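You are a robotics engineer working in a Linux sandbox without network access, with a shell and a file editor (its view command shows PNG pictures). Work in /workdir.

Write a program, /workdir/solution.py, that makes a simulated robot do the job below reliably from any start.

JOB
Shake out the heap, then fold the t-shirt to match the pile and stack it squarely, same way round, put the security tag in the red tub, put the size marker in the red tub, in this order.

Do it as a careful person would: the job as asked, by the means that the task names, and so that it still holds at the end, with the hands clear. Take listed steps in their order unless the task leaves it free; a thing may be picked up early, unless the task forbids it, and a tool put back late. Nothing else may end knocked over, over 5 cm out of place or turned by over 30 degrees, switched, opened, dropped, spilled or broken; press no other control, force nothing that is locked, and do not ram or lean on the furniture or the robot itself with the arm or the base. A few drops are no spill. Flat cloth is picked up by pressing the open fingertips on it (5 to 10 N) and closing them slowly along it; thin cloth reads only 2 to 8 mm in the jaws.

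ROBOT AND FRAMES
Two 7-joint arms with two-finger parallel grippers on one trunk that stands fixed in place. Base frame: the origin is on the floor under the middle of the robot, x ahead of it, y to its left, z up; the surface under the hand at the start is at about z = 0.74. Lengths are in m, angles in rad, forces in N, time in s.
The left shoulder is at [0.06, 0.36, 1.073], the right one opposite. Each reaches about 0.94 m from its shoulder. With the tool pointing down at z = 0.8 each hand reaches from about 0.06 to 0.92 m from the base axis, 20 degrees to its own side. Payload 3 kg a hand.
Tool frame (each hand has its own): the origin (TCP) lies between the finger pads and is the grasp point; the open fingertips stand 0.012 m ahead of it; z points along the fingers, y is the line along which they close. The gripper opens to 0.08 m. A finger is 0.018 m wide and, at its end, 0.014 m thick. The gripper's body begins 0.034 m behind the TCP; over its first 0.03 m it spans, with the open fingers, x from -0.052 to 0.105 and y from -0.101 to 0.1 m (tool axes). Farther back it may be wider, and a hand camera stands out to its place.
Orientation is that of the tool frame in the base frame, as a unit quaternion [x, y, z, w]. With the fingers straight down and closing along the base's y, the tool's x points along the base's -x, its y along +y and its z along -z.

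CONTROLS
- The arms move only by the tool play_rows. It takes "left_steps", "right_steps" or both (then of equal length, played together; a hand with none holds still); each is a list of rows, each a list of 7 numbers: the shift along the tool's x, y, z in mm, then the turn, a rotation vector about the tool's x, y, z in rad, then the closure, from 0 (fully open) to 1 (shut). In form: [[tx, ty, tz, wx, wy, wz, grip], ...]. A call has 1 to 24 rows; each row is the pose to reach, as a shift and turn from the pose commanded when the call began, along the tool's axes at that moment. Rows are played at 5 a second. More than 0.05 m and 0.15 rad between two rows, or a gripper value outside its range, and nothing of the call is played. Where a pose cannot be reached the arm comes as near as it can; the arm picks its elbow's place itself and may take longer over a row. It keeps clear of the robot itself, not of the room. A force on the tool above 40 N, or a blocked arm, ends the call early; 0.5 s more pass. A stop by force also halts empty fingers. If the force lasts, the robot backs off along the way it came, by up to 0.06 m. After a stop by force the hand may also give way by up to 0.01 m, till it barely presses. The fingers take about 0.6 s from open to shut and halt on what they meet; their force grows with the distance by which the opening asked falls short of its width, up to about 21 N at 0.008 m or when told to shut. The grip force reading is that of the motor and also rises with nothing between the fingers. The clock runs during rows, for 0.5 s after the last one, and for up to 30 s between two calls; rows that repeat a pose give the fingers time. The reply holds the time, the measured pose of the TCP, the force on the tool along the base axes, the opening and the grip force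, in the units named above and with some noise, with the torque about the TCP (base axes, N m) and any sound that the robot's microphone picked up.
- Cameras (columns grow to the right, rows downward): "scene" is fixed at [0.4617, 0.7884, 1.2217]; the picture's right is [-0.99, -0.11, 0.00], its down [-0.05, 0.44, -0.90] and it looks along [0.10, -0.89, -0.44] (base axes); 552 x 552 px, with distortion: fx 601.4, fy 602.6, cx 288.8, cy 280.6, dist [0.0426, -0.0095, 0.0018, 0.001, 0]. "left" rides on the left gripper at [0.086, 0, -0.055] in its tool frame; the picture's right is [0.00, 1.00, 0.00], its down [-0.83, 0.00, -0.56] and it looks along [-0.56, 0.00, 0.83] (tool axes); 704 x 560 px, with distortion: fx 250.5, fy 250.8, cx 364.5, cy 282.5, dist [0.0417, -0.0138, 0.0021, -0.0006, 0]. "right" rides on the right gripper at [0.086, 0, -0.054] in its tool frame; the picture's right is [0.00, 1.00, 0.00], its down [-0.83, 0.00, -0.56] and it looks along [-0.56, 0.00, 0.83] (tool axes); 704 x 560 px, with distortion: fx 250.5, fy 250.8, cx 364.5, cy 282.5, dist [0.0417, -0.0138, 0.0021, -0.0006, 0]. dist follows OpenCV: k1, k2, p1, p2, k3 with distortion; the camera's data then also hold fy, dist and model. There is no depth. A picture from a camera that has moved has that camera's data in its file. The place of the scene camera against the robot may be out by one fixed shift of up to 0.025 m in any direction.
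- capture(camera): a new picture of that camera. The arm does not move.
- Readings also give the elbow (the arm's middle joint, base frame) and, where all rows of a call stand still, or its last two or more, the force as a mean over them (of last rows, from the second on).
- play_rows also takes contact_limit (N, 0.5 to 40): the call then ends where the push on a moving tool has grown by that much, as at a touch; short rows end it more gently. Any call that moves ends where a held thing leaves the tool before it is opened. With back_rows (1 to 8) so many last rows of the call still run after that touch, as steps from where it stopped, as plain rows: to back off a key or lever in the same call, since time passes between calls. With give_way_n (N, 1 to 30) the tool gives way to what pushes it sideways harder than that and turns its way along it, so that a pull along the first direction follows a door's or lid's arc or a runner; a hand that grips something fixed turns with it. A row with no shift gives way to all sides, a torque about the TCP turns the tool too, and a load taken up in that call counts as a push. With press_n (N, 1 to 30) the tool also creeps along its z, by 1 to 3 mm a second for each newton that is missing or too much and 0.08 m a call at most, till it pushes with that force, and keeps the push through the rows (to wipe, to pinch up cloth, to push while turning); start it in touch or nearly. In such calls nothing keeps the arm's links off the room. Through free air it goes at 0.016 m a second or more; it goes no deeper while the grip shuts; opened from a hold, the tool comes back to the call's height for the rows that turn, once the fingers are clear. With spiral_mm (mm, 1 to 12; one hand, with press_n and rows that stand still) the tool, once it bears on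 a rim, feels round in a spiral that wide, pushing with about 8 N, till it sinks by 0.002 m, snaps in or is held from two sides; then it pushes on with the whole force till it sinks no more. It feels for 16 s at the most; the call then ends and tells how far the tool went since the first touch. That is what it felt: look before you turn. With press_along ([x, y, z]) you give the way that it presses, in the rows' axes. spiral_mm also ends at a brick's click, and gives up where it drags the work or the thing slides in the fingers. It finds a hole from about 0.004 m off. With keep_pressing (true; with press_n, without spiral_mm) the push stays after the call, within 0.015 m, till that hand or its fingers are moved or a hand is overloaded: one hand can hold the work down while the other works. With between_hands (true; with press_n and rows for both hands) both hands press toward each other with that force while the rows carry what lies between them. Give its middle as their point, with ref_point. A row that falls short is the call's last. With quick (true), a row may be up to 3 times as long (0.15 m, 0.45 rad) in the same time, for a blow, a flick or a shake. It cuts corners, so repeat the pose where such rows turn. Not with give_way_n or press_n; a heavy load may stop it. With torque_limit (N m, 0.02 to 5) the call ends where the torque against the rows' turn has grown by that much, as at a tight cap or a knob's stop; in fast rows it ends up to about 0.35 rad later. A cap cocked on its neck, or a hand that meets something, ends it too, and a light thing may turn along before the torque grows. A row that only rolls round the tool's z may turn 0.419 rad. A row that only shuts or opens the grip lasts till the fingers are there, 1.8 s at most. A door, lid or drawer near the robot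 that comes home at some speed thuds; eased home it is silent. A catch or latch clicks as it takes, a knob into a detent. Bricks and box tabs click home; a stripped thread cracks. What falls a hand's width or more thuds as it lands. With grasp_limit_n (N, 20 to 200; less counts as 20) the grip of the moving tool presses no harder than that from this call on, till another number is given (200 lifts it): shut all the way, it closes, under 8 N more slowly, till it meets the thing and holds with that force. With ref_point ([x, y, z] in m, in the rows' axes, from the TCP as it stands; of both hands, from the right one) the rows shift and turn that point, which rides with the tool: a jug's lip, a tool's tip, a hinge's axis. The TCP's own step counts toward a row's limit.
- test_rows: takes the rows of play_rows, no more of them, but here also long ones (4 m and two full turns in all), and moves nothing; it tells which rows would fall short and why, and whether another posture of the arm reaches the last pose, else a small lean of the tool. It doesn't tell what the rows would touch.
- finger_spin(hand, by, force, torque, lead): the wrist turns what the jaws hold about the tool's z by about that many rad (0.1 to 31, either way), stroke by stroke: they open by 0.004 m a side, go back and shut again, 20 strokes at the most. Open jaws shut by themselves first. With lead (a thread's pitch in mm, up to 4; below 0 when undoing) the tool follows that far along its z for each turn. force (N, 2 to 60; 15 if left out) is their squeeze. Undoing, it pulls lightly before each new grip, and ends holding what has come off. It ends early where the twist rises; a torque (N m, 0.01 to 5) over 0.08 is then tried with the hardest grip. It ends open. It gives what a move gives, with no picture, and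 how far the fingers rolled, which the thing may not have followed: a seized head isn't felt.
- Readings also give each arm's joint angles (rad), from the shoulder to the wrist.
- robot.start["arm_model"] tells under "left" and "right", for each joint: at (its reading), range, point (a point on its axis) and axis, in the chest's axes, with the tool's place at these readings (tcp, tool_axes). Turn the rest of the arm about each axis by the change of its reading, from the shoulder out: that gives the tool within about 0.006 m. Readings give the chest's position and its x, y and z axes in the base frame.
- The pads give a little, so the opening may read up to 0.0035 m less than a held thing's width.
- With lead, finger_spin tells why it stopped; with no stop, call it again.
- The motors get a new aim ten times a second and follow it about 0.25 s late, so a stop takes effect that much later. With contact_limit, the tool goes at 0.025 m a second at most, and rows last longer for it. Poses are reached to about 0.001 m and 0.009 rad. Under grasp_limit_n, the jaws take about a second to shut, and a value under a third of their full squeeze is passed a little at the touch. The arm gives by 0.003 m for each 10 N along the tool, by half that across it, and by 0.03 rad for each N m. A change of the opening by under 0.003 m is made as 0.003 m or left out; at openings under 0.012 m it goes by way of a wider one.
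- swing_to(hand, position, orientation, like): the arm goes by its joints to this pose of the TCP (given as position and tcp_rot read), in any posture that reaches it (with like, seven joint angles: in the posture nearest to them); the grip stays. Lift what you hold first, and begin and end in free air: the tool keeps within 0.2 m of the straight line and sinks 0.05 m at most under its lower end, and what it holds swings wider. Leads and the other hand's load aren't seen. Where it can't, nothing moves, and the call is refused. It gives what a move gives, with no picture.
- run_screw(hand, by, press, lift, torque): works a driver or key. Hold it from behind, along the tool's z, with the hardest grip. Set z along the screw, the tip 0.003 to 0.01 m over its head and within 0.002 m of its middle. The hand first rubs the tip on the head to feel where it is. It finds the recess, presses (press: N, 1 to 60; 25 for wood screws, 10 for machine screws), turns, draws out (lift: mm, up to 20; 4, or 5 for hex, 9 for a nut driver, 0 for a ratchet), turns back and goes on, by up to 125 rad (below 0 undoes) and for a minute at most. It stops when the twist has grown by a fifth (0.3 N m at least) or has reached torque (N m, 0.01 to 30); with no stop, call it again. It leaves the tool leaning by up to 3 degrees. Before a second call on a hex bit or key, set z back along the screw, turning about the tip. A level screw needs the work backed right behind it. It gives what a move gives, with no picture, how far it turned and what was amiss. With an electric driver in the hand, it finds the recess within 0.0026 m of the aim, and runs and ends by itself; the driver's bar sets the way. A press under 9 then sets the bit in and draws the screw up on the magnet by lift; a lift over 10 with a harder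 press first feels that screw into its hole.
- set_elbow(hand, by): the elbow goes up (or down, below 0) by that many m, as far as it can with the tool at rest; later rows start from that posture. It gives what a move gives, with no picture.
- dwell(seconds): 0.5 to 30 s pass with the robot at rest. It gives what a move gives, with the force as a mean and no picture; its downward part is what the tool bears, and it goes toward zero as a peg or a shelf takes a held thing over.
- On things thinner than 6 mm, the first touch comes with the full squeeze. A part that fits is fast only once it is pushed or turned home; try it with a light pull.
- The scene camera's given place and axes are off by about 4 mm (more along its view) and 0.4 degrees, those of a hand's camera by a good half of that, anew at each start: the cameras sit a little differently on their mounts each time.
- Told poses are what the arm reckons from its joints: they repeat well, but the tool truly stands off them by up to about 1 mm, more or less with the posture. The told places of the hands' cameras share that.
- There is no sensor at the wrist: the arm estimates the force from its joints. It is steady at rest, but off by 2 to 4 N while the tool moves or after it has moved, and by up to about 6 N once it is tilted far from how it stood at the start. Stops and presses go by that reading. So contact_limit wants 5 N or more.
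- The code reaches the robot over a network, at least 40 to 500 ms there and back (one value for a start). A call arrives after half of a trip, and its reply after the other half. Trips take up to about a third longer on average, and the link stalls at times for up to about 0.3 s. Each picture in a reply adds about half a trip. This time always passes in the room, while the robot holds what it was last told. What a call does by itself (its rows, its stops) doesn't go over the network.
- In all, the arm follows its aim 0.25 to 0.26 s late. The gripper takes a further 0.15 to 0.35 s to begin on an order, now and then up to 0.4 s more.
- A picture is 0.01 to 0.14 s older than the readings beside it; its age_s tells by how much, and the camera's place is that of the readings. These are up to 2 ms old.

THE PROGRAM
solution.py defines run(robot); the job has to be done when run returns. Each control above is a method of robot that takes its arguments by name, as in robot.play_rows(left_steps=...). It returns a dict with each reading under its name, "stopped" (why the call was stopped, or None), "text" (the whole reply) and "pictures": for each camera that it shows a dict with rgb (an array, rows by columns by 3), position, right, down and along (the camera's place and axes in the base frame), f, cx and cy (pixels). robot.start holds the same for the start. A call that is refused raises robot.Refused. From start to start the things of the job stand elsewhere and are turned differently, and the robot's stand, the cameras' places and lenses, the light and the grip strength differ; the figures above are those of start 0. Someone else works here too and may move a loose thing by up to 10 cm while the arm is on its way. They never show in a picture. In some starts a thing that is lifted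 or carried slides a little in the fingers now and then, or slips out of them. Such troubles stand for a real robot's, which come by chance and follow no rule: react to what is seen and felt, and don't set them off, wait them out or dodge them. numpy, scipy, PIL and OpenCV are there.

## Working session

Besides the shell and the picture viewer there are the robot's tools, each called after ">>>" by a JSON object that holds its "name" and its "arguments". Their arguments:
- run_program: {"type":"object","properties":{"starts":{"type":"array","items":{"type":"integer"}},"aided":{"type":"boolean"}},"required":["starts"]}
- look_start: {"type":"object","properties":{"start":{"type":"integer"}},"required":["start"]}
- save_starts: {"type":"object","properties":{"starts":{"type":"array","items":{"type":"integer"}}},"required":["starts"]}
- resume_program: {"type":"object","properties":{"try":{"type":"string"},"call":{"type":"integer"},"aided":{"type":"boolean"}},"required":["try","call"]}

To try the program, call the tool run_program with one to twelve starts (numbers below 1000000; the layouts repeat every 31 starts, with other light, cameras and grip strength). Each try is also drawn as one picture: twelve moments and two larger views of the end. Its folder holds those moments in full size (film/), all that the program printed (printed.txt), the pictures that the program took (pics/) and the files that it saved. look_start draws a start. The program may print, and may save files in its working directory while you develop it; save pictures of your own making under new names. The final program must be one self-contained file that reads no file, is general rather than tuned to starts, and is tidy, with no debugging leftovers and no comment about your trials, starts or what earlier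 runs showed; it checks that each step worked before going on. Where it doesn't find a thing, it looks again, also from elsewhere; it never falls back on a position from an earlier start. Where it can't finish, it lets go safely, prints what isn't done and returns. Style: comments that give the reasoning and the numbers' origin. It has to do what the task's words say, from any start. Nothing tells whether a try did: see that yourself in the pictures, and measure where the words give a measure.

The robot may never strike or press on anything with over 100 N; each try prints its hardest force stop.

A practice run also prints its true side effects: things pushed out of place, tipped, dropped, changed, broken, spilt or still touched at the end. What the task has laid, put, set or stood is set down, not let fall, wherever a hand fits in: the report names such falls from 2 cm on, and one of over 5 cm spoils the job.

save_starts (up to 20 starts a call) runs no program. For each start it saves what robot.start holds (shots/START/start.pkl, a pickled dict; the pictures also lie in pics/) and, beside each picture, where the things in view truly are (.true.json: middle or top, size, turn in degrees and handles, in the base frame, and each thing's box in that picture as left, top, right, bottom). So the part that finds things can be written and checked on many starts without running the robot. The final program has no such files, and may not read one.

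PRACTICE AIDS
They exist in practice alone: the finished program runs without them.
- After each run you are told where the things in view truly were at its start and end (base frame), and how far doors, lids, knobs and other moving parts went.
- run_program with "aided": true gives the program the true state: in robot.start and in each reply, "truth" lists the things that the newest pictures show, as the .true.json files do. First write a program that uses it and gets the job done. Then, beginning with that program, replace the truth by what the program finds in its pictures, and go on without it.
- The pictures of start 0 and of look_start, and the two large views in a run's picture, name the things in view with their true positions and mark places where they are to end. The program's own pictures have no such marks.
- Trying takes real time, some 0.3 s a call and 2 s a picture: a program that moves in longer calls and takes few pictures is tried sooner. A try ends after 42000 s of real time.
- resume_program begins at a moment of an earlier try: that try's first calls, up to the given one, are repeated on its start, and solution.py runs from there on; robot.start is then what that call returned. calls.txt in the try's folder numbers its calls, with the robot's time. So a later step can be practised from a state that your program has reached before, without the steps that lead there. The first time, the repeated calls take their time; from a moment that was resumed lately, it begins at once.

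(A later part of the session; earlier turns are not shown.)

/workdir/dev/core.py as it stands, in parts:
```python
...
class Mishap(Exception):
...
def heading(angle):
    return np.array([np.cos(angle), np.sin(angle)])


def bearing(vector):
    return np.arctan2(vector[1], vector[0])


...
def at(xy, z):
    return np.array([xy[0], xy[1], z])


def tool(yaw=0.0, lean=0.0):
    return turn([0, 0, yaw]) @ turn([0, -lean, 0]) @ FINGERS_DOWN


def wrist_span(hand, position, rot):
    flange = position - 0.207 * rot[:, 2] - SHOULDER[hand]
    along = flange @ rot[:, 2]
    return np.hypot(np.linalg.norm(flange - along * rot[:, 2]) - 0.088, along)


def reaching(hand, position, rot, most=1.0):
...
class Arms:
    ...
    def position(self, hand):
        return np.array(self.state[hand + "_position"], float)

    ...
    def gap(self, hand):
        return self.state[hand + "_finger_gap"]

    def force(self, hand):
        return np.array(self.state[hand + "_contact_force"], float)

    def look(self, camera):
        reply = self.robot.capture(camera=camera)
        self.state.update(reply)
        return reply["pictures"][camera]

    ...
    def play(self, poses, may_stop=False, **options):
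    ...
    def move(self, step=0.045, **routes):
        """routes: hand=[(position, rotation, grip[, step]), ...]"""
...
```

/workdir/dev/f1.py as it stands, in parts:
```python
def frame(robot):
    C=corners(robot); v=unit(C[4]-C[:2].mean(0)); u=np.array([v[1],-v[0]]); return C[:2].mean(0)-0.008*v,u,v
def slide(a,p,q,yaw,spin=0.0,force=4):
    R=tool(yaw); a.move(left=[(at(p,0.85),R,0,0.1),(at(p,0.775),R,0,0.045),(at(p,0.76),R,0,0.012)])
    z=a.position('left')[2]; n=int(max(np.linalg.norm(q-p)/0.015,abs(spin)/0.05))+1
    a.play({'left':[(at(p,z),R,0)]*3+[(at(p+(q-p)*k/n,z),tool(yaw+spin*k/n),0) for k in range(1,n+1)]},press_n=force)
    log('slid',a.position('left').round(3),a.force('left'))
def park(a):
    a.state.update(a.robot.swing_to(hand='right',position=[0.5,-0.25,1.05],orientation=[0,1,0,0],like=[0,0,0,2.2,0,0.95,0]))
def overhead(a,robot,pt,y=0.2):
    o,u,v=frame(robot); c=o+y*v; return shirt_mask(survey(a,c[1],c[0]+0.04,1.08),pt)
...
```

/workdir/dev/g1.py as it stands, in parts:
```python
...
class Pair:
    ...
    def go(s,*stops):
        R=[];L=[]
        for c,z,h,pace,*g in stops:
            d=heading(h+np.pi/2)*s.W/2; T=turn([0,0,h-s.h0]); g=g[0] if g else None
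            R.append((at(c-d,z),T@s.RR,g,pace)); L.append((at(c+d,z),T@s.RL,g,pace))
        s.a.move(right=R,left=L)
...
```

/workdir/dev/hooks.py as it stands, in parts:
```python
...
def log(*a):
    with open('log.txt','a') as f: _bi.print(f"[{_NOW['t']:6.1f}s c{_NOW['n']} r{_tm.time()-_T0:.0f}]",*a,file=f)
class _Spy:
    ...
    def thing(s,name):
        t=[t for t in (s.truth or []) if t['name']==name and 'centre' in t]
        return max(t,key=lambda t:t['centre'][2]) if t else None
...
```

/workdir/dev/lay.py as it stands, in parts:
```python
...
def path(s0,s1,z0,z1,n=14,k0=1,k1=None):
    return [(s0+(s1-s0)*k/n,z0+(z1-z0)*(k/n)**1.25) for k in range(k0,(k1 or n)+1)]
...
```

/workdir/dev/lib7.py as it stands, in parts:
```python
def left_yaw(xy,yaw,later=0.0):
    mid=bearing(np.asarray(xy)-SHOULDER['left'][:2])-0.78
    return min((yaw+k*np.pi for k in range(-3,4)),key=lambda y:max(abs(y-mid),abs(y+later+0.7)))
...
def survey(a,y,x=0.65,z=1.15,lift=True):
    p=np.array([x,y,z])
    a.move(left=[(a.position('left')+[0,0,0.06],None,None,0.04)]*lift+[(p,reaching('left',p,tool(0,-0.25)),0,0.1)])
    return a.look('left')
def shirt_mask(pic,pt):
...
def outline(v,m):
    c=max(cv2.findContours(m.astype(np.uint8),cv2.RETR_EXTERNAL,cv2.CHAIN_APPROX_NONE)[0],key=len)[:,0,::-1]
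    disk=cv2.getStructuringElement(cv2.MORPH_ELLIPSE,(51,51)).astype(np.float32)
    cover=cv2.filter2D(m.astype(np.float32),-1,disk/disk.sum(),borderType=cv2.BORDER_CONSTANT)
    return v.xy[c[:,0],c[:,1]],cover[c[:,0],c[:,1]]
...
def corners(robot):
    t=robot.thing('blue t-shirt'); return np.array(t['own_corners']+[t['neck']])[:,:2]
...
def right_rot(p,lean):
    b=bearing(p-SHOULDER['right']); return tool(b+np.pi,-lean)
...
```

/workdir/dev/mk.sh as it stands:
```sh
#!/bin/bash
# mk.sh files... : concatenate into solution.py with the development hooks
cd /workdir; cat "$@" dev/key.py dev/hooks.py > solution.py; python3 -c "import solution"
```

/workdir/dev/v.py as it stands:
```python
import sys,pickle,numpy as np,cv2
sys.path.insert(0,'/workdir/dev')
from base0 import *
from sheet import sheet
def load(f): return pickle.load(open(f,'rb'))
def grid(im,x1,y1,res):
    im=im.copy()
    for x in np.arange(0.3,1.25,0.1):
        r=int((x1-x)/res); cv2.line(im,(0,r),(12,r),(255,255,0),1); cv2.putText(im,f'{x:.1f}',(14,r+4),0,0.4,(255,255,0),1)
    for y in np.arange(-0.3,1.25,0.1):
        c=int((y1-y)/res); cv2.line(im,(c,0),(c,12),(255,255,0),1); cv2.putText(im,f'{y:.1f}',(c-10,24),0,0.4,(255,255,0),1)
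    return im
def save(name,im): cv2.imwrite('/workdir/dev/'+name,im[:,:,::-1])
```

```bash
cd /workdir && ls runs | tail -8; ls runs/014*; cat dev/tops.py dev/brief.py dev/key.py; cat runs/014*/log.txt; cat runs/014*/calls.txt | head -70
```

```text
012_start3
012_start4
012_start5
012_start7
013_start4
014_start4
015_start13
015_start27
calls.txt
film
film.png
log.txt
moves.txt
p01_left.pkl
p02_left.pkl
p03_left.pkl
p04_left.pkl
p05_left.pkl
p06_left.pkl
p07_left.pkl
pics
printed.txt
solution.py
import sys,glob,re
sys.path.insert(0,'/workdir/dev')
from v import load,save,sheet
import numpy as np,cv2,core
def top(f,cell=0.002,half=(0.26,0.32),mark=True,centre=None):
    p=load(f); t=[t for t in (p.get('truth') or []) if t['name']=='blue t-shirt']
    if centre is not None: c=np.array(centre)
    elif t: c=np.array(t[0]['own_corners']+[t[0]['neck']]+t[0]['corners']); c=(c.min(0)+c.max(0))/2
    else:
        v=core.TopView(p); m=v.blue()&(v.xy[...,1]>0.3); c=v.xy[m].mean(0) if m.any() else [0.65,0.55]
    v=core.TopView(p,(c[0]-half[0],c[0]+half[0]),(c[1]-half[1],c[1]+half[1]),cell=cell); im=v.rgb.copy()
    if t and mark:
        for k,q in enumerate(t[0]['own_corners']+[t[0]['neck']]):
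            u=(np.array(q[:2])-v.origin)/cell; cv2.circle(im,(int(u[1]),int(u[0])),3,[(255,0,0),(255,128,0),(0,255,0),(0,255,255),(255,255,0)][k],1)
    im=im[::-1,::-1].copy()
    cv2.putText(im,f.split('/')[-2].split('start')[-1]+' '+f.split('/')[-1][:3]+(f" {t[0]['lies_open']}" if t else ''),(3,14),0,0.45,(0,0,0),1)
    return im
if __name__=='__main__':
    out,cols,cell=sys.argv[1],int(sys.argv[2]),float(sys.argv[3])
    save(out,sheet([top(f,cell) for f in sys.argv[4:]],cols))
import sys,glob,re
for d in sorted(glob.glob(f'/workdir/runs/{sys.argv[1]}_start*'),key=lambda d:int(d.split('start')[1])):
    out=[]
    for l in open(d+'/log.txt'):
        m=re.match(r'\[\s*([\d.]+)s c(\d+) r\d+\] (.*)',l)
        if not m:
            if 'Error' in l or 'Mishap:' in l: out.append(l.strip()[-70:])
            continue
        t,c,x=m.groups(); w=x.split()
        if w[0]=='picture': out.append(f"[p{w[1]} c{c} {w[4] if len(w)>4 else ''}]")
        elif w[0]=='pinched': out.append(f"g{float(w[-1])*1000:.1f}")
        elif w[0] in('STOP','Traceback'):
            if 'as much as was asked' not in x and w[0]=='STOP': out.append(x[:90])
        else: out.append(x)
    print(d.split('/')[-1],t+'s:',' '.join(out))
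KEY={(0.4043, 0.0673): 0, (0.6442, 0.2052): 1, (0.6051, 0.1406): 2, (0.515, 0.2129): 3, (0.5965, 0.1924): 4, (0.6642, 0.1915): 5, (0.5067, 0.1518): 6, (0.4824, 0.0534): 7, (0.5667, 0.1499): 8, (0.6392, 0.2268): 9, (0.5379, 0.161): 10, (0.5407, 0.1411): 11, (0.5646, 0.2021): 12, (0.4806, 0.0681): 13, (0.6522, 0.0174): 14, (0.4804, 0.1937): 15, (0.5023, 0.2154): 16, (0.5826, 0.2752): 17, (0.5023, 0.186): 18, (0.6399, 0.1217): 19, (0.5281, 0.2312): 20, (0.5458, 0.2506): 21, (0.5501, 0.2371): 22, (0.6591, 0.1354): 23, (0.619, 0.1842): 24, (0.5094, 0.171): 25, (0.5738, 0.1675): 26, (0.5055, 0.2729): 27, (0.6015, 0.1326): 28, (0.4951, 0.2632): 29, (0.4788, 0.0786): 30, (0.5141, 0.1759): 31, (0.5433, 0.1274): 32, (0.5671, 0.1544): 33, (0.596, 0.1974): 34, (0.5902, 0.3103): 35, (0.5333, 0.1877): 36, (0.6272, 0.1288): 37, (0.4085, 0.0429): 38, (0.5602, 0.1847): 39}
def start_no(robot): return KEY.get(tuple(robot.start["left_position"][:2]),-1)
[ 154.8s c7 r127] picture 1 left open 0.82 top 0.767
[ 161.0s c9 r154] slid [0.75  0.509 0.755] [-1.7 -0.6  4.7]
[ 163.2s c11 r170] picture 2 left open 0.92 top 0.767
[ 165.5s c13 r174] picture 3 left open 0.92 top 0.767
[ 165.5s c13 r174] U 1 0.233 0.322
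[ 171.9s c15 r203] pinched [0.497 0.738 0.755] 0.0034
[ 178.4s c18 r242] picture 4 left open 0.67 top 0.774
[ 178.4s c18 r242] L 1 0.104 0.027
[ 178.4s c18 r242] L -1 0.145 0.025
[ 184.7s c20 r267] pinched [0.776 0.372 0.757] 0.0027
[ 190.5s c23 r298] picture 5 left open 0.59 top 0.774
[ 190.5s c23 r298] U -1 0.238 0.29
[ 196.9s c25 r319] pinched [0.505 0.293 0.756] 0.0031
[ 203.3s c28 r365] picture 6 left open 0.44 top 0.777
[ 210.0s c30 r410] pinched [0.789 0.502 0.756] 0.0034
[ 216.5s c33 r483] picture 7 left open 0.21 top 0.811
[ 225.8s c35 r556] pinched [0.602 0.511 0.755] 0.0003
[ 225.8s c35 r556] Traceback (most recent call last):
  File "solution.py", line 323, in run
    try: _run(_Spy(robot))
         ~~~~^^^^^^^^^^^^^
  File "solution.py", line 287, in run
    transfer(a,robot,PT,o,u,v)
    ~~~~~~~~^^^^^^^^^^^^^^^^^^
  File "solution.py", line 271, in transfer
    pinch(a,q,yaw,0.05,0.79); R=tool(yaw+later); pc=pile[:2]
    ~~~~~^^^^^^^^^^^^^^^^^^^
  File "solution.py", line 182, in pinch
    if a.gap('left')<0.001: raise Mishap('empty')
                            ^^^^^^^^^^^^^^^^^^^^^
<run_path>.Mishap: empty

1 3.8 s play_rows
2 7.2 s play_rows
3 10.4 s play_rows
4 15.4 s play_rows
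5 18.3 s play_rows
6 18.8 s capture
7 22.5 s play_rows
8 28.9 s play_rows
9 31.9 s play_rows
10 35.0 s play_rows
11 39.5 s play_rows
12 41.7 s play_rows
13 42.2 s capture
14 45.7 s play_rows
15 49.7 s play_rows
16 53.1 s play_rows
17 56.2 s play_rows
18 61.0 s play_rows
19 63.2 s play_rows
20 63.7 s capture
21 66.8 s play_rows
22 69.6 s play_rows
23 72.7 s play_rows
24 76.1 s play_rows
25 81.3 s play_rows
26 85.4 s play_rows
27 87.4 s play_rows
28 90.9 s play_rows
29 91.3 s capture
30 94.3 s play_rows
31 100.7 s play_rows
32 103.6 s play_rows
33 109.4 s play_rows
34 113.9 s play_rows
35 116.7 s play_rows
36 119.6 s play_rows
37 120.2 s capture
38 123.4 s play_rows
39 126.5 s play_rows
40 130.5 s play_rows
41 135.6 s play_rows
42 137.6 s play_rows
43 142.1 s play_rows
44 144.9 s play_rows
45 147.1 s play_rows
46 152.5 s swing_to
47 154.8 s play_rows
48 155.3 s capture
49 158.2 s play_rows
50 161.0 s play_rows
51 163.2 s play_rows
52 163.6 s capture
53 165.5 s play_rows
54 165.9 s capture
55 169.3 s play_rows
56 171.9 s play_rows
57 175.5 s play_rows
58 178.4 s play_rows
59 178.8 s capture
60 182.1 s play_rows
61 184.7 s play_rows
62 187.5 s play_rows
63 190.5 s play_rows
64 191.0 s capture
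65 194.3 s play_rows
66 196.9 s play_rows
67 200.6 s play_rows
68 203.3 s play_rows
69 203.8 s capture
70 206.5 s play_rows
```

```bash
cd /workdir && python3 dev/tops.py dev/out.png 3 0.0014 runs/014_start4/p0[1-6]_left.pkl
```

```text
(no output)
```

View /workdir/dev/out.png

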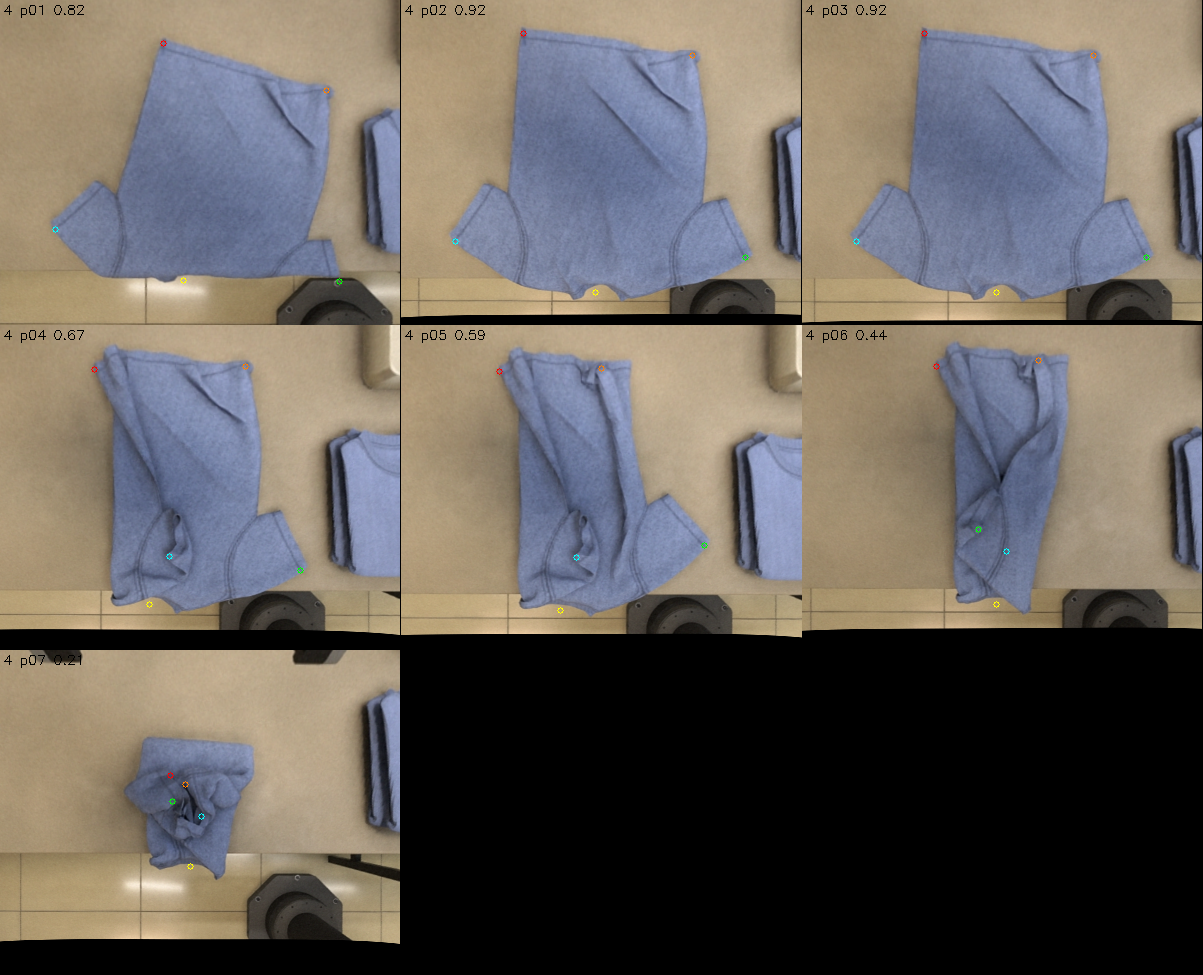

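```bash
cd /workdir && cat > dev/r2.py <<'EOF'
PT=dict(centre=[0.567,0.143,0.771],yaw=-88.0)
def press_pinch(a,hand,xy,R,width):
    g0=1-width/0.08; back=-R[:,2]; tip=at(xy,0.745)+0.012*back
    a.move(**{hand:[(tip+0.10*back,R,g0,0.1),(tip+0.025*back,R,g0,0.045),(tip+0.008*back,R,g0,0.012)]})
    p=a.position(hand)
    a.play({hand:[(p,R,g0)]*4+[(p,R,1)]},press_n=7,press_along=list(map(float,R.T@[0,0,-1])))
    log('pinched',hand,a.position(hand).round(3),a.force(hand),a.gap(hand))
    return a.gap(hand)
def flap(a,edge,out,F_from_edge,bite=0.024,z1=0.772):
    """edge: outline point; out: outward unit; fold line lies F_from_edge inside the edge"""
    width=bite+0.006; p=edge+out*(0.003-bite/2); yaw=left_yaw(p,bearing(out)); R=reaching('left',at(p,0.755),tool(yaw),0.3)
    press_pinch(a,'left',p,R,width); z0=a.position('left')[2]
    r=F_from_edge-bite; q=edge-out*(F_from_edge+r-0.012); H=0.55*r+0.01
    n=max(6,int(np.linalg.norm(q-p)*1.4/0.025))
    arc=[at(p+(q-p)*(1-np.cos(s))/2,z0+(z1-z0)*s/np.pi+H*np.sin(s)) for s in np.linspace(0,np.pi,n+1)[1:]]
    a.move(left=[(w,R,1,0.047) for w in arc]+[(None,None,0.7)])
def side_folds2(a,robot,pt,F=0.092):
    V,m=overhead(a,robot,pt); o,u,v=frame(robot)
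    for sd in (-1,1):
        for part in 'LU':
            O,cov=outline(V,m); U=sd*(O-o)@u; Vv=(O-o)@v
            lo,hi={'U':(0.27,0.30),'L':(0.02,0.03)}[part]
            k=np.argmax(np.where((Vv>lo)&(Vv<hi),U,-1)); log(part,sd,round(U[k],3),round(Vv[k],3))
            flap(a,O[k],sd*u,U[k]-F)
            c=o+0.2*v; V,m=shirt_mask(survey(a,c[1],c[0]+0.04,1.08),pt); O,cov=outline(V,m); U=(O-o)@u; Vv=(O-o)@v
            log('profile',[(int(1000*U[abs(Vv-y)<0.01].min()),int(1000*U[abs(Vv-y)<0.01].max())) for y in (0.03,0.1,0.2,0.3,0.36)],((corners(robot)[4]-o)@u).round(3))
    return o,u,v,V,m
def run(robot):
    a=Arms(robot); a.look('left'); o,u,v=frame(robot); p=o+0.08*v
    slide(a,p,p+[0.045,-0.005],bearing(-v),0.0)
    o,u,v,V,m=side_folds2(a,robot,PT)
    p=o+0.2*v; slide(a,p,p+[0,-0.04],bearing(-v),0.0)
    c=o+0.2*v; V,m=shirt_mask(survey(a,c[1]-0.04,c[0]+0.04,1.08),PT); O,cov=outline(V,m)
    o,_,_=frame(robot); U=(O-o)@u; Vv=(O-o)@v; band=(Vv>0.3)&(Vv<0.36); mid=(U[band].min()+U[band].max())/2; pts=[]
    for sd in (-1,1):
        k=np.argmax(np.where(abs(U-mid-sd*0.068)<0.004,Vv,-1)); pts.append(O[k]-0.014*v); log('shoulder',O[k].round(3),Vv[k].round(3))
    pr,pl=sorted(pts,key=lambda p:p[1])
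    RR=right_rot(at(pr,0),0.55); RL=tool(bearing(-v)-np.pi/2); g0=0.5
    a.move(left=[(a.position('left')+[0,0.05,0.0],),([0.5,0.7,1.0],RL,g0,0.1)])
    a.state.update(a.robot.swing_to(hand='right',position=[0.42,0.25,0.98],orientation=list(Rotation.from_matrix(RR).as_quat()),like=[1.0,0.6,0,1.8,-0.3,0.3,-2.7]))
    press_pinch(a,'right',pr,RR,0.04); press_pinch(a,'left',pl,RL,0.04); a.look('scene')
    P=Pair(a); h=np.radians(PT['yaw']+90); tp=heading(h); pc=np.array(PT['centre'][:2]); T=lambda t:pc+t*tp
    P.go((P.c+[0.01,0],0.79,P.h0,0.02),(P.c+[0.10,-0.02],0.95,P.h0,0.04),(P.c+[0.14,-0.06],1.19,P.h0,0.04),(T(0.10),1.20,h,0.03),*[(T(0.10),1.20,h,0.03)]*6)
    a.look('scene'); t=robot.thing('blue t-shirt'); log('hang',t and t['neck'],t and t['own_corners'])
    P.go((T(0.065),1.16,h,0.02),(T(-0.125),0.975,h,0.025)); a.look('scene'); a.look('left'); a.look('right'); t=robot.thing('blue t-shirt'); log('half',t and t['neck'],t and t['own_corners'])
    P.go((T(-0.05),0.955,h,0.025),(T(0.03),0.89,h,0.025),(T(0.078),0.822,h,0.02),(T(0.078),0.822,h,0.025)); a.look('scene')
    P.go((T(0.078),0.822,h,0.025,0.6)); P.go((T(0.09),0.84,h,0.015),(T(0.10),0.93,h,0.04))
    a.move(right=[(a.position('right')+[-0.05,-0.15,0.05],)]); park(a)
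    survey(a,pc[1],pc[0]+0.03,1.05); a.look('scene'); log(robot.thing('blue t-shirt'))
EOF
dev/mk.sh dev/core.py dev/lib7.py dev/lay.py dev/f1.py dev/g1.py dev/r2.py; cat dev/show.py dev/v.py
```

```text
import sys,glob
sys.path.insert(0,'/workdir/dev'); sys.path.insert(0,'/workdir')
from v import *
# show.py out cols scale files...
out,cols,sc=sys.argv[1],int(sys.argv[2]),float(sys.argv[3]); ims=[]
for f in sys.argv[4:]:
    p=load(f); im=p['rgb'].copy()
    for t in (p.get('truth') or []):
        if t['name']=='blue t-shirt':
            for k,q in enumerate(t['own_corners']+[t['neck']]):
                u=project(p,q); 
                if u[0]>-1000: cv2.circle(im,tuple(u.astype(int)),4,[(255,0,0),(255,128,0),(0,255,0),(0,255,255),(255,255,0)][k],1)
    if p['down'][2]>0: im=im[::-1,::-1].copy()
    cv2.putText(im,f.split('/')[-2][-8:]+' '+f.split('/')[-1][:-4],(5,25),0,0.8,(255,255,0),2); ims.append(im)
save(out,sheet(ims,cols,sc))
import sys,pickle,numpy as np,cv2
sys.path.insert(0,'/workdir/dev')
from base0 import *
from sheet import sheet
def load(f): return pickle.load(open(f,'rb'))
def grid(im,x1,y1,res):
    im=im.copy()
    for x in np.arange(0.3,1.25,0.1):
        r=int((x1-x)/res); cv2.line(im,(0,r),(12,r),(255,255,0),1); cv2.putText(im,f'{x:.1f}',(14,r+4),0,0.4,(255,255,0),1)
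    for y in np.arange(-0.3,1.25,0.1):
        c=int((y1-y)/res); cv2.line(im,(c,0),(c,12),(255,255,0),1); cv2.putText(im,f'{y:.1f}',(c-10,24),0,0.4,(255,255,0),1)
    return im
def save(name,im): cv2.imwrite('/workdir/dev/'+name,im[:,:,::-1])
```

>>> {"name": "resume_program", "arguments": {"try": "014_start4", "call": 52, "aided": true}}

```text
start 4: the program ran to its end; ended at 263 s after 37 calls; force stops 0; side effects: tee is still touched; picture: runs/016_start4/film.png
truly, at the start (base frame, m): blue t-shirt middle [0.668, 0.493, 0.77], its own corners (two of the hem, then the upper outer ends) [[0.598, 0.485, 0.742], [0.653, 0.491, 0.741], [0.705, 0.391, 0.741], [0.609, 0.568, 0.741]], the middle of its top edge [0.755, 0.466, 0.744], 20% lying open; security tag middle [0.517, -0.007, 0.751], turned -64.0 degrees; red tub top [0.577, -0.137, 0.743], turned -158.0 degrees; size marker middle [0.467, 0.004, 0.75], turned -133.0 degrees; folded blue t-shirt middle [0.567, 0.143, 0.771], turned -88.0 degrees; folded blue t-shirt middle [0.577, 0.148, 0.75], turned -90.0 degrees; red tub middle [0.577, -0.137, 0.762], turned -158.0 degrees; rim block pack middle [0.545, -0.399, 0.802], turned -85.0 degrees; lint sheet pack middle [0.615, -0.399, 0.807], turned -86.0 degrees; lint sheet pack middle [0.545, -0.482, 0.807], turned -85.0 degrees; display hook middle [0.735, -0.34, 0.807], turned -90.0 degrees; rim block pack middle [0.615, -0.482, 0.802], turned -94.0 degrees; clothes basket middle [0.865, 0.026, 0.765], turned -90.0 degrees; display hook middle [0.735, -0.4, 0.807], turned -90.0 degrees
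truly, at the end (base frame, m): blue t-shirt middle [0.641, 0.491, 0.761], its own corners (two of the hem, then the upper outer ends) [[0.861, 0.55, 0.755], [0.823, 0.407, 0.763], [0.57, 0.512, 0.767], [0.569, 0.491, 0.783]], the middle of its top edge [0.484, 0.538, 0.802], 44% lying open; security tag middle [0.517, -0.007, 0.751], turned -64.0 degrees; red tub top [0.577, -0.137, 0.743], turned -158.0 degrees; size marker middle [0.467, 0.004, 0.75], turned -133.0 degrees; folded blue t-shirt middle [0.567, 0.143, 0.771], turned -88.0 degrees; folded blue t-shirt middle [0.577, 0.148, 0.75], turned -90.0 degrees
EXC  self.play(tracks, **({"quick": True} if quick else {}))
    ~~~~~~~~~^^^^^^^^^^^^^^^^^^^^^^^^^^^^^^^^^^^^^^^^^^^^^^
  File "solution.py", line 117, in play
    raise Mishap(f"the {hand} hand fell short")
<run_path>.Mishap: the right hand fell short
```

```bash
cd /workdir; cut -c1-200 runs/016*/log.txt | head -60; tail -4 runs/016*/moves.txt | cut -c1-600; python3 dev/tops.py out.png 3 0.0014 runs/016_start4/p0[2-7]_left.pkl
```

```text
[   0.0s c1 r129] picture 1 left open 0.92 top 0.767
[ 169.4s c3 r144] slid [0.771 0.5   0.755] [-1.3  1.   3.2]
[ 171.5s c5 r152] picture 2 left open 0.94 top 0.767
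[ 171.5s c5 r152] L -1 0.147 0.024
[ 177.8s c7 r172] pinched left [0.814 0.359 0.756] [0.2 0.7 5.9] 0.0037
[ 183.9s c10 r203] picture 3 left open 0.88 top 0.772
[ 183.9s c10 r203] profile [(-95, 139), (-121, 138), (-146, 142), (-249, 224), (-186, 199)] -0.011
[ 183.9s c10 r203] U -1 0.25 0.295
[ 195.2s c12 r245] pinched left [0.538 0.279 0.755] [-1.5 -0.2  7.8] 0.0034
[ 202.4s c15 r295] picture 4 left open 0.7 top 0.773
[ 202.4s c15 r295] profile [(-95, 139), (-105, 139), (-96, 142), (-83, 224), (-77, 199)] -0.01
[ 202.4s c15 r295] L 1 0.138 0.022
[ 209.3s c17 r319] pinched left [0.835 0.626 0.758] [-1.9 -0.9  8. ] 0.0
[ 214.7s c20 r339] picture 5 left open 0.7 top 0.773
[ 214.7s c20 r340] profile [(-99, 138), (-107, 139), (-97, 146), (-77, 238), (-69, 183)] -0.001
[ 214.7s c20 r340] U 1 0.235 0.298
[ 221.7s c22 r363] pinched left [0.569 0.744 0.755] [-0.8  0.8  7.4] 0.0031
[ 229.3s c25 r414] picture 6 left open 0.49 top 0.773
[ 229.3s c25 r414] profile [(-99, 96), (-107, 90), (-97, 83), (-77, 76), (-69, 77)] -0.001
[ 234.8s c27 r438] slid [0.65  0.472 0.758] [0.  2.3 3.6]
[ 237.6s c29 r450] picture 7 left open 0.48 top 0.773
[ 237.6s c29 r450] shoulder [0.472 0.428] 0.376
[ 237.6s c29 r450] shoulder [0.446 0.56 ] 0.412
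[ 250.5s c33 r475] pinched right [0.479 0.414 0.764] [ 1.5 -1.5 -0.7] 0.0405
[ 259.7s c35 r536] pinched left [0.461 0.559 0.757] [1.2 0.  6.6] 0.0034
[ 259.7s c36 r540] picture 8 scene open 0.49 top 0.773
[ 262.5s c37 r559] Traceback (most recent call last):
  File "solution.py", line 389, in run
    try: _run(_Spy(robot))
         ~~~~^^^^^^^^^^^^^
  File "solution.py", line 347, in run
    P.go((P.c+[0.01,0],0.79,P.h0,0.02),(P.c+[0.10,-0.02],0.95,P.h0,0.04),(P.c+[0.14,-0.06],1.19,P.h0,0.04),(T(0.10),1.20,h,0.03),*[(T(0.10),1.20,h,0.03)]*6)
    ~~~~^^^^^^^^^^^^^^^^^^^^^^^^^^^^^^^^^^^^^^^^^^^^^^^^^^^^^^^^^^^^^^^^^^^^^^^^^^^^^^^^^^^^^^^^^^^^^^^^^^^^^^^^^^^^^^^^^^^^^^^^^^^^^^^^^^^^^^^^^^^^^^^^^^^^
  File "solution.py", line 294, in go
    s.a.move(right=R,left=L)
    ~~~~~~~~^^^^^^^^^^^^^^^^
  File "solution.py", line 142, in move
    self.play(tracks, **({"quick": True} if quick else {}))
    ~~~~~~~~~^^^^^^^^^^^^^^^^^^^^^^^^^^^^^^^^^^^^^^^^^^^^^^
  File "solution.py", line 117, in play
    raise Mishap(f"the {hand} hand fell short")
<run_path>.Mishap: the right hand fell short

34 252.9 {'quick': True} | l n7 [0.46, 0.5593, 0.7651] gap 0.0398 F [0.6, 0.5, 1.2] q [-0.419, 0.403, -0.031, 2.532, 0.052, 0.208, -2.147]
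35 259.7 {'press_n': 7, 'press_along': [0.0, 0.0, 1.0]} | l n5 [0.461, 0.5593, 0.7568] gap 0.0034 F [1.2, 0.0, 6.6] q [-0.424, 0.431, -0.026, 2.527, 0.051, 0.178, -2.147]
37 262.5 {} | l n24 [0.5252, 0.5476, 0.8829] gap 0.0031 F [-0.4, 0.3, -0.3] q [-0.346, 0.18, -0.037, 2.396, 0.007, 0.565, -2.037] | r n24 [0.5357, 0.4029, 0.8755] gap 0.0 F [0.8, -1.1, 0.2] q [0.977, 1.412, 0.11, 0.464, -0.079, 0.719, -3.21]
      ['right hand out of reach, approached as far as the arm can: row 5 (row 5: the arm is stretched; short by 0.013 m and 0.0 rad)']
```

View /workdir/dev/out.png

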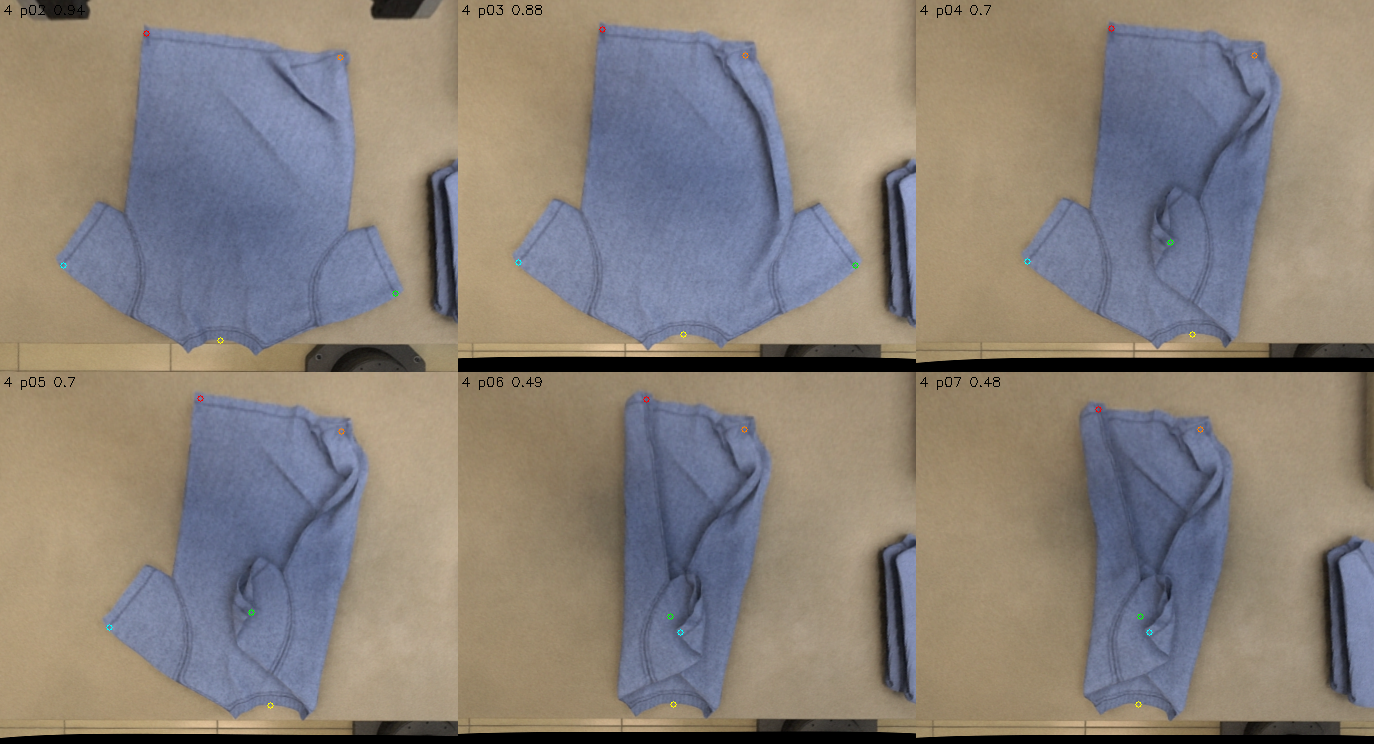

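```bash
cd /workdir
python3 - <<'EOF'
import sys; sys.path.insert(0,'dev')
from core import *
for z in (0.756,0.8,0.9,1.0,1.1,1.2):
    row=[]
    for lean in (0,0.3,0.55,0.7,0.85):
        R=tool(np.pi,-lean); r=max(r for r in np.arange(0.5,1.0,0.002) if wrist_span('right',np.array([0.06+r,-0.36,z]),R)<0.712); row.append(round(r,3))
    print(z,row)
print(wrist_span('right',np.array([0.479,0.414,0.764]),tool(bearing([0.419,0.774])+np.pi,-0.55)),wrist_span('right',np.array([0.5357,0.4029,0.8755]),tool(bearing([0.419,0.774])+np.pi,-0.55)))
EOF
grep -n "^3[123] " -A1 runs/016*/moves.txt | cut -c1-400; cat runs/016*/calls.txt | sed -n '50,58p'
```

```text
0.756 [np.float64(0.79), np.float64(0.842), np.float64(0.87), np.float64(0.878), np.float64(0.88)]
0.8 [np.float64(0.796), np.float64(0.85), np.float64(0.88), np.float64(0.89), np.float64(0.896)]
0.9 [np.float64(0.798), np.float64(0.856), np.float64(0.892), np.float64(0.908), np.float64(0.918)]
1.0 [np.float64(0.786), np.float64(0.85), np.float64(0.892), np.float64(0.912), np.float64(0.924)]
1.1 [np.float64(0.76), np.float64(0.828), np.float64(0.876), np.float64(0.9), np.float64(0.918)]
1.2 [np.float64(0.716), np.float64(0.79), np.float64(0.846), np.float64(0.874), np.float64(0.896)]
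0.7194185296148141 0.719122000968734
24:32 249.0 {'quick': True} | r n6 [0.4791, 0.4147, 0.7671] gap 0.0405 F [2.3, -1.1, 0.5] q [1.009, 1.569, 0.22, 0.468, -0.29, 0.567, -3.063]
25-      ['right hand out of reach, approached as far as the arm can: row 6 (row 6: the arm is stretched; short by 0.007 m and 0.0 rad)']
26:33 250.5 {'press_n': 7, 'press_along': [-0.5226872289306592, 0.0, 0.8525245220595058]} | r n5 [0.4791, 0.4139, 0.7645] gap 0.0405 F [1.5, -1.5, -0.7] q [0.998, 1.546, 0.227, 0.517, -0.311, 0.541, -3.049]
27-      ['right hand out of reach, approached as far as the arm can: row 2 (row 2: the arm is stretched; short by 0.0 m and 0.0 rad)']
50 161.0 s play_rows
51 163.2 s play_rows
52 163.6 s capture
53 164.4 s capture
54 167.0 s play_rows
55 169.4 s play_rows
56 171.5 s play_rows
57 172.0 s capture
58 175.4 s play_rows
```

```bash
cd /workdir && cat > dev/r2.py <<'EOF'
PT=dict(centre=[0.567,0.143,0.771],yaw=-88.0)
def press_pinch(a,hand,xy,R,width):
    g0=1-width/0.08; back=-R[:,2]; tip=at(xy,0.745)+0.012*back
    a.move(**{hand:[(tip+0.10*back,R,g0,0.1),(tip+0.025*back,R,g0,0.045),(tip+0.008*back,R,g0,0.012)]})
    p=a.position(hand)
    a.play({hand:[(p,R,g0)]*3+[(p,R,1)]},press_n=7,press_along=list(map(float,R.T@[0,0,-1])))
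    log('pinched',hand,a.position(hand).round(3),a.force(hand),a.gap(hand))
    if a.gap(hand)<0.001 or a.gap(hand)>0.02: raise Mishap('empty')
    return a.gap(hand)
def flap(a,edge,out,depth,shift,bite=0.024,z1=0.768):
    width=bite+0.006; p=edge+out*(0.003-bite/2); R=tool(left_yaw(p,bearing(out)))
    press_pinch(a,'left',p,R,width); z0=a.position('left')[2]
    q=edge-out*(2*depth-0.06)+shift; H=0.55*(depth-0.03)+0.01
    n=max(6,int(np.linalg.norm(q-p)*1.4/0.025))
    arc=[at(p+(q-p)*(1-np.cos(s))/2,z0+(z1-z0)*s/np.pi+H*np.sin(s)) for s in np.linspace(0,np.pi,n+1)[1:]]
    a.move(left=[(w,R,1,0.047) for w in arc]+[(None,None,0.75)])
    a.move(left=[(at(q-0.05*out,z1),None,None,0.012)])
def measure(a,robot,pt):
    o,u,v=frame(robot); c=o+0.2*v; V,m=shirt_mask(survey(a,c[1],c[0]+0.04,1.08),pt); O,cov=outline(V,m)
    N=corners(robot)[4]; U=(O-N)@u; Vv=(O-N)@v+0.385
    log('profile',[(int(1000*U[abs(Vv-y)<0.01].min()),int(1000*U[abs(Vv-y)<0.01].max())) for y in (0.03,0.1,0.2,0.3,0.36)],N.round(3))
    return O,U,Vv,u,v
def run(robot):
    a=Arms(robot); a.look('left'); o,u,v=frame(robot); p=o+0.08*v
    slide(a,p,p+[0.03,-0.005],bearing(-v),0.0)
    O,U,Vv,u,v=measure(a,robot,PT)
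    for sd,delta in ((-1,0.02),(1,0.04)):
        k=np.argmax(np.where((Vv>0.26)&(Vv<0.29),sd*U,-1)); flap(a,O[k],sd*u,sd*U[k]-0.092,delta*v)
        O,U,Vv,_,_=measure(a,robot,PT)
    def shoulders():
        band=(Vv>0.3)&(Vv<0.36); mid=(U[band].min()+U[band].max())/2; half=(U[band].max()-U[band].min())/2; pts=[]
        for sd in (-1,1):
            k=np.argmax(np.where(abs(U-mid-sd*(half-0.018))<0.004,Vv,-1)); pts.append(O[k]-0.014*v); log('shoulder',O[k].round(3),Vv[k].round(3))
        return sorted(pts,key=lambda p:p[1])
    pr,pl=shoulders(); p=(pr+pl)/2-0.14*v; slide(a,p,p+np.array([0.435,0.403])-pr,bearing(-v),0.0)
    O,U,Vv,u,v=measure(a,robot,PT); pr,pl=shoulders()
    RR=right_rot(at(pr,0),0.6); RL=tool(bearing(-v)-np.pi/2); g0=0.5
    a.move(left=[(a.position('left')+[0,0.05,0.0],),([0.5,0.7,1.0],RL,g0,0.1)])
    a.state.update(a.robot.swing_to(hand='right',position=[0.42,0.25,0.98],orientation=list(Rotation.from_matrix(RR).as_quat()),like=[1.0,0.6,0,1.8,-0.3,0.3,-2.7]))
    RL=tool(bearing(-v))
    RL=tool(left_yaw(pl,bearing(v)+np.pi/2)+np.pi/2) if False else tool(-np.pi/2+bearing(-v))
    press_pinch(a,'right',pr,RR,0.04); press_pinch(a,'left',pl,RL,0.04); a.look('scene')
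    P=Pair(a); h=np.radians(PT['yaw']+90); tp=heading(h); pc=np.array(PT['centre'][:2]); T=lambda t:pc+t*tp
    P.go((P.c+[0.0,0],0.79,P.h0,0.02),(P.c+[0.04,-0.01],0.95,P.h0,0.04),(P.c+[0.07,-0.07],1.19,P.h0,0.04),(T(0.10),1.20,h,0.03),*[(T(0.10),1.20,h,0.03)]*6)
    a.look('scene'); t=robot.thing('blue t-shirt'); log('hang',t and t['neck'],t and t['own_corners'])
    P.go((T(0.065),1.16,h,0.02),(T(-0.125),0.975,h,0.025)); a.look('scene'); a.look('left'); a.look('right'); t=robot.thing('blue t-shirt'); log('half',t and t['neck'],t and t['own_corners'])
    P.go((T(-0.05),0.955,h,0.025),(T(0.03),0.89,h,0.025),(T(0.078),0.822,h,0.02),(T(0.078),0.822,h,0.025)); a.look('scene')
    P.go((T(0.078),0.822,h,0.025,0.75)); P.go((T(0.13),0.82,h,0.012),(T(0.13),0.93,h,0.04))
    a.move(right=[(a.position('right')+[-0.05,-0.15,0.05],)]); park(a)
    survey(a,pc[1],pc[0]+0.03,1.05); a.look('scene'); log(robot.thing('blue t-shirt'))
EOF
dev/mk.sh dev/core.py dev/lib7.py dev/lay.py dev/f1.py dev/g1.py dev/r2.py
```

```text
(no output)
```

>>> {"name": "resume_program", "arguments": {"try": "014_start4", "call": 52, "aided": true}}

```text
start 4: the program ran to its end; ended at 269 s after 44 calls; force stops 0; side effects: none; picture: runs/017_start4/film.png
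truly, at the start (base frame, m): blue t-shirt middle [0.668, 0.493, 0.77], its own corners (two of the hem, then the upper outer ends) [[0.598, 0.485, 0.742], [0.653, 0.491, 0.741], [0.705, 0.391, 0.741], [0.609, 0.568, 0.741]], the middle of its top edge [0.755, 0.466, 0.744], 20% lying open; security tag middle [0.517, -0.007, 0.751], turned -64.0 degrees; red tub top [0.577, -0.137, 0.743], turned -158.0 degrees; size marker middle [0.467, 0.004, 0.75], turned -133.0 degrees; folded blue t-shirt middle [0.567, 0.143, 0.771], turned -88.0 degrees; folded blue t-shirt middle [0.577, 0.148, 0.75], turned -90.0 degrees; red tub middle [0.577, -0.137, 0.762], turned -158.0 degrees; rim block pack middle [0.545, -0.399, 0.802], turned -85.0 degrees; lint sheet pack middle [0.615, -0.399, 0.807], turned -86.0 degrees; lint sheet pack middle [0.545, -0.482, 0.807], turned -85.0 degrees; display hook middle [0.735, -0.34, 0.807], turned -90.0 degrees; rim block pack middle [0.615, -0.482, 0.802], turned -94.0 degrees; clothes basket middle [0.865, 0.026, 0.765], turned -90.0 degrees; display hook middle [0.735, -0.4, 0.807], turned -90.0 degrees
truly, at the end (base frame, m): blue t-shirt middle [0.595, 0.141, 0.792], its own corners (two of the hem, then the upper outer ends) [[0.719, 0.17, 0.751], [0.704, 0.091, 0.766], [0.529, 0.128, 0.792], [0.597, 0.211, 0.791]], the middle of its top edge [0.665, 0.152, 0.793], 30% lying open; security tag middle [0.517, -0.007, 0.751], turned -64.0 degrees; red tub top [0.577, -0.137, 0.743], turned -158.0 degrees; size marker middle [0.467, 0.004, 0.75], turned -133.0 degrees; folded blue t-shirt middle [0.567, 0.143, 0.771], turned -88.0 degrees; folded blue t-shirt middle [0.577, 0.148, 0.75], turned -90.0 degrees; rim block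 pack middle [0.545, -0.399, 0.802], turned -85.0 degrees; lint sheet pack middle [0.615, -0.399, 0.807], turned -86.0 degrees; red tub middle [0.577, -0.137, 0.762], turned -158.0 degrees; lint sheet pack middle [0.545, -0.482, 0.807], turned -85.0 degrees; rim block pack middle [0.615, -0.482, 0.802], turned -94.0 degrees; display hook middle [0.735, -0.34, 0.807], turned -90.0 degrees; display hook middle [0.735, -0.4, 0.807], turned -90.0 degrees; clothes basket middle [0.865, 0.026, 0.765], turned -90.0 degrees; display hook middle [0.735, -0.46, 0.807], turned -90.0 degrees
```

```bash
cd /workdir; grep -v picture runs/017*/log.txt | cut -c1-700 | head -40; ls runs/017*/*.pkl; python3 dev/tops.py out.png 3 0.0014 runs/017_start4/p0[2-5]_left.pkl runs/017_start4/p1[2-3]_left.pkl; python3 dev/show.py out2.png 3 0.75 runs/017_start4/p0[6-8]_scene.pkl runs/017_start4/p1*_scene.pkl
```

```text
[ 169.2s c3 r17] slid [0.755 0.501 0.755] [0.1 1.9 4.5]
[ 171.2s c5 r25] profile [(-157, 137), (-166, 139), (-165, 188), (-248, 234), (-151, 148)] [0.405 0.523]
[ 178.1s c7 r41] pinched left [0.486 0.282 0.758] [-0.8  0.4  5.7] 0.002
[ 187.7s c11 r86] profile [(-143, 139), (-134, 141), (-104, 185), (-102, 234), (-97, 153)] [0.405 0.523]
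[ 195.0s c13 r108] pinched left [0.514 0.743 0.756] [-1.6 -0.1  6.4] 0.002
[ 203.7s c17 r166] profile [(-125, 98), (-119, 101), (-95, 99), (-97, 98), (-95, 104)] [0.407 0.507]
[ 203.7s c17 r166] shoulder [0.408 0.432] 0.379
[ 203.7s c17 r166] shoulder [0.41 0.59] 0.387
[ 209.1s c19 r189] slid [0.576 0.475 0.758] [-0.7  2.2  3.6]
[ 211.2s c21 r203] profile [(-77, 151), (-80, 140), (-83, 115), (-93, 104), (-93, 107)] [0.419 0.483]
[ 211.2s c21 r203] shoulder [0.416 0.41 ] 0.377
[ 211.2s c21 r203] shoulder [0.426 0.57 ] 0.391
[ 225.9s c25 r236] pinched right [0.424 0.398 0.755] [-0.3 -3.2  7.4] 0.0017
[ 231.9s c27 r276] pinched left [0.439 0.569 0.759] [-0.2  0.3  5.7] 0.0031
[ 240.8s c31 r344] hang [0.641, 0.143, 1.179] [[0.682, 0.174, 0.792], [0.7, 0.081, 0.773], [0.676, 0.149, 1.048], [0.723, 0.223, 1.104]]
[ 245.3s c35 r395] half [0.418, 0.135, 0.95] [[0.718, 0.17, 0.751], [0.705, 0.09, 0.77], [0.504, 0.142, 0.833], [0.509, 0.22, 0.89]]
[ 267.1s c44 r512] {'name': 'blue t-shirt', 'centre': [0.595, 0.141, 0.792], 'corners': [[0.514, 0.235, 0.801], [0.517, 0.024, 0.787], [0.68, 0.029, 0.772], [0.706, 0.227, 0.771]], 'top_z': 0.822, 'own_corners': [[0.719, 0.17, 0.751], [0.704, 0.091, 0.766], [0.529, 0.128, 0.792], [0.597, 0.211, 0.791]], 'lies_open': 0.3, 'neck': [0.665, 0.152, 0.793]}
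runs/017_start4/p01_left.pkl
runs/017_start4/p02_left.pkl
runs/017_start4/p03_left.pkl
runs/017_start4/p04_left.pkl
runs/017_start4/p05_left.pkl
runs/017_start4/p06_scene.pkl
runs/017_start4/p07_scene.pkl
runs/017_start4/p08_scene.pkl
runs/017_start4/p09_left.pkl
runs/017_start4/p10_right.pkl
runs/017_start4/p11_scene.pkl
runs/017_start4/p12_left.pkl
runs/017_start4/p13_scene.pkl
```

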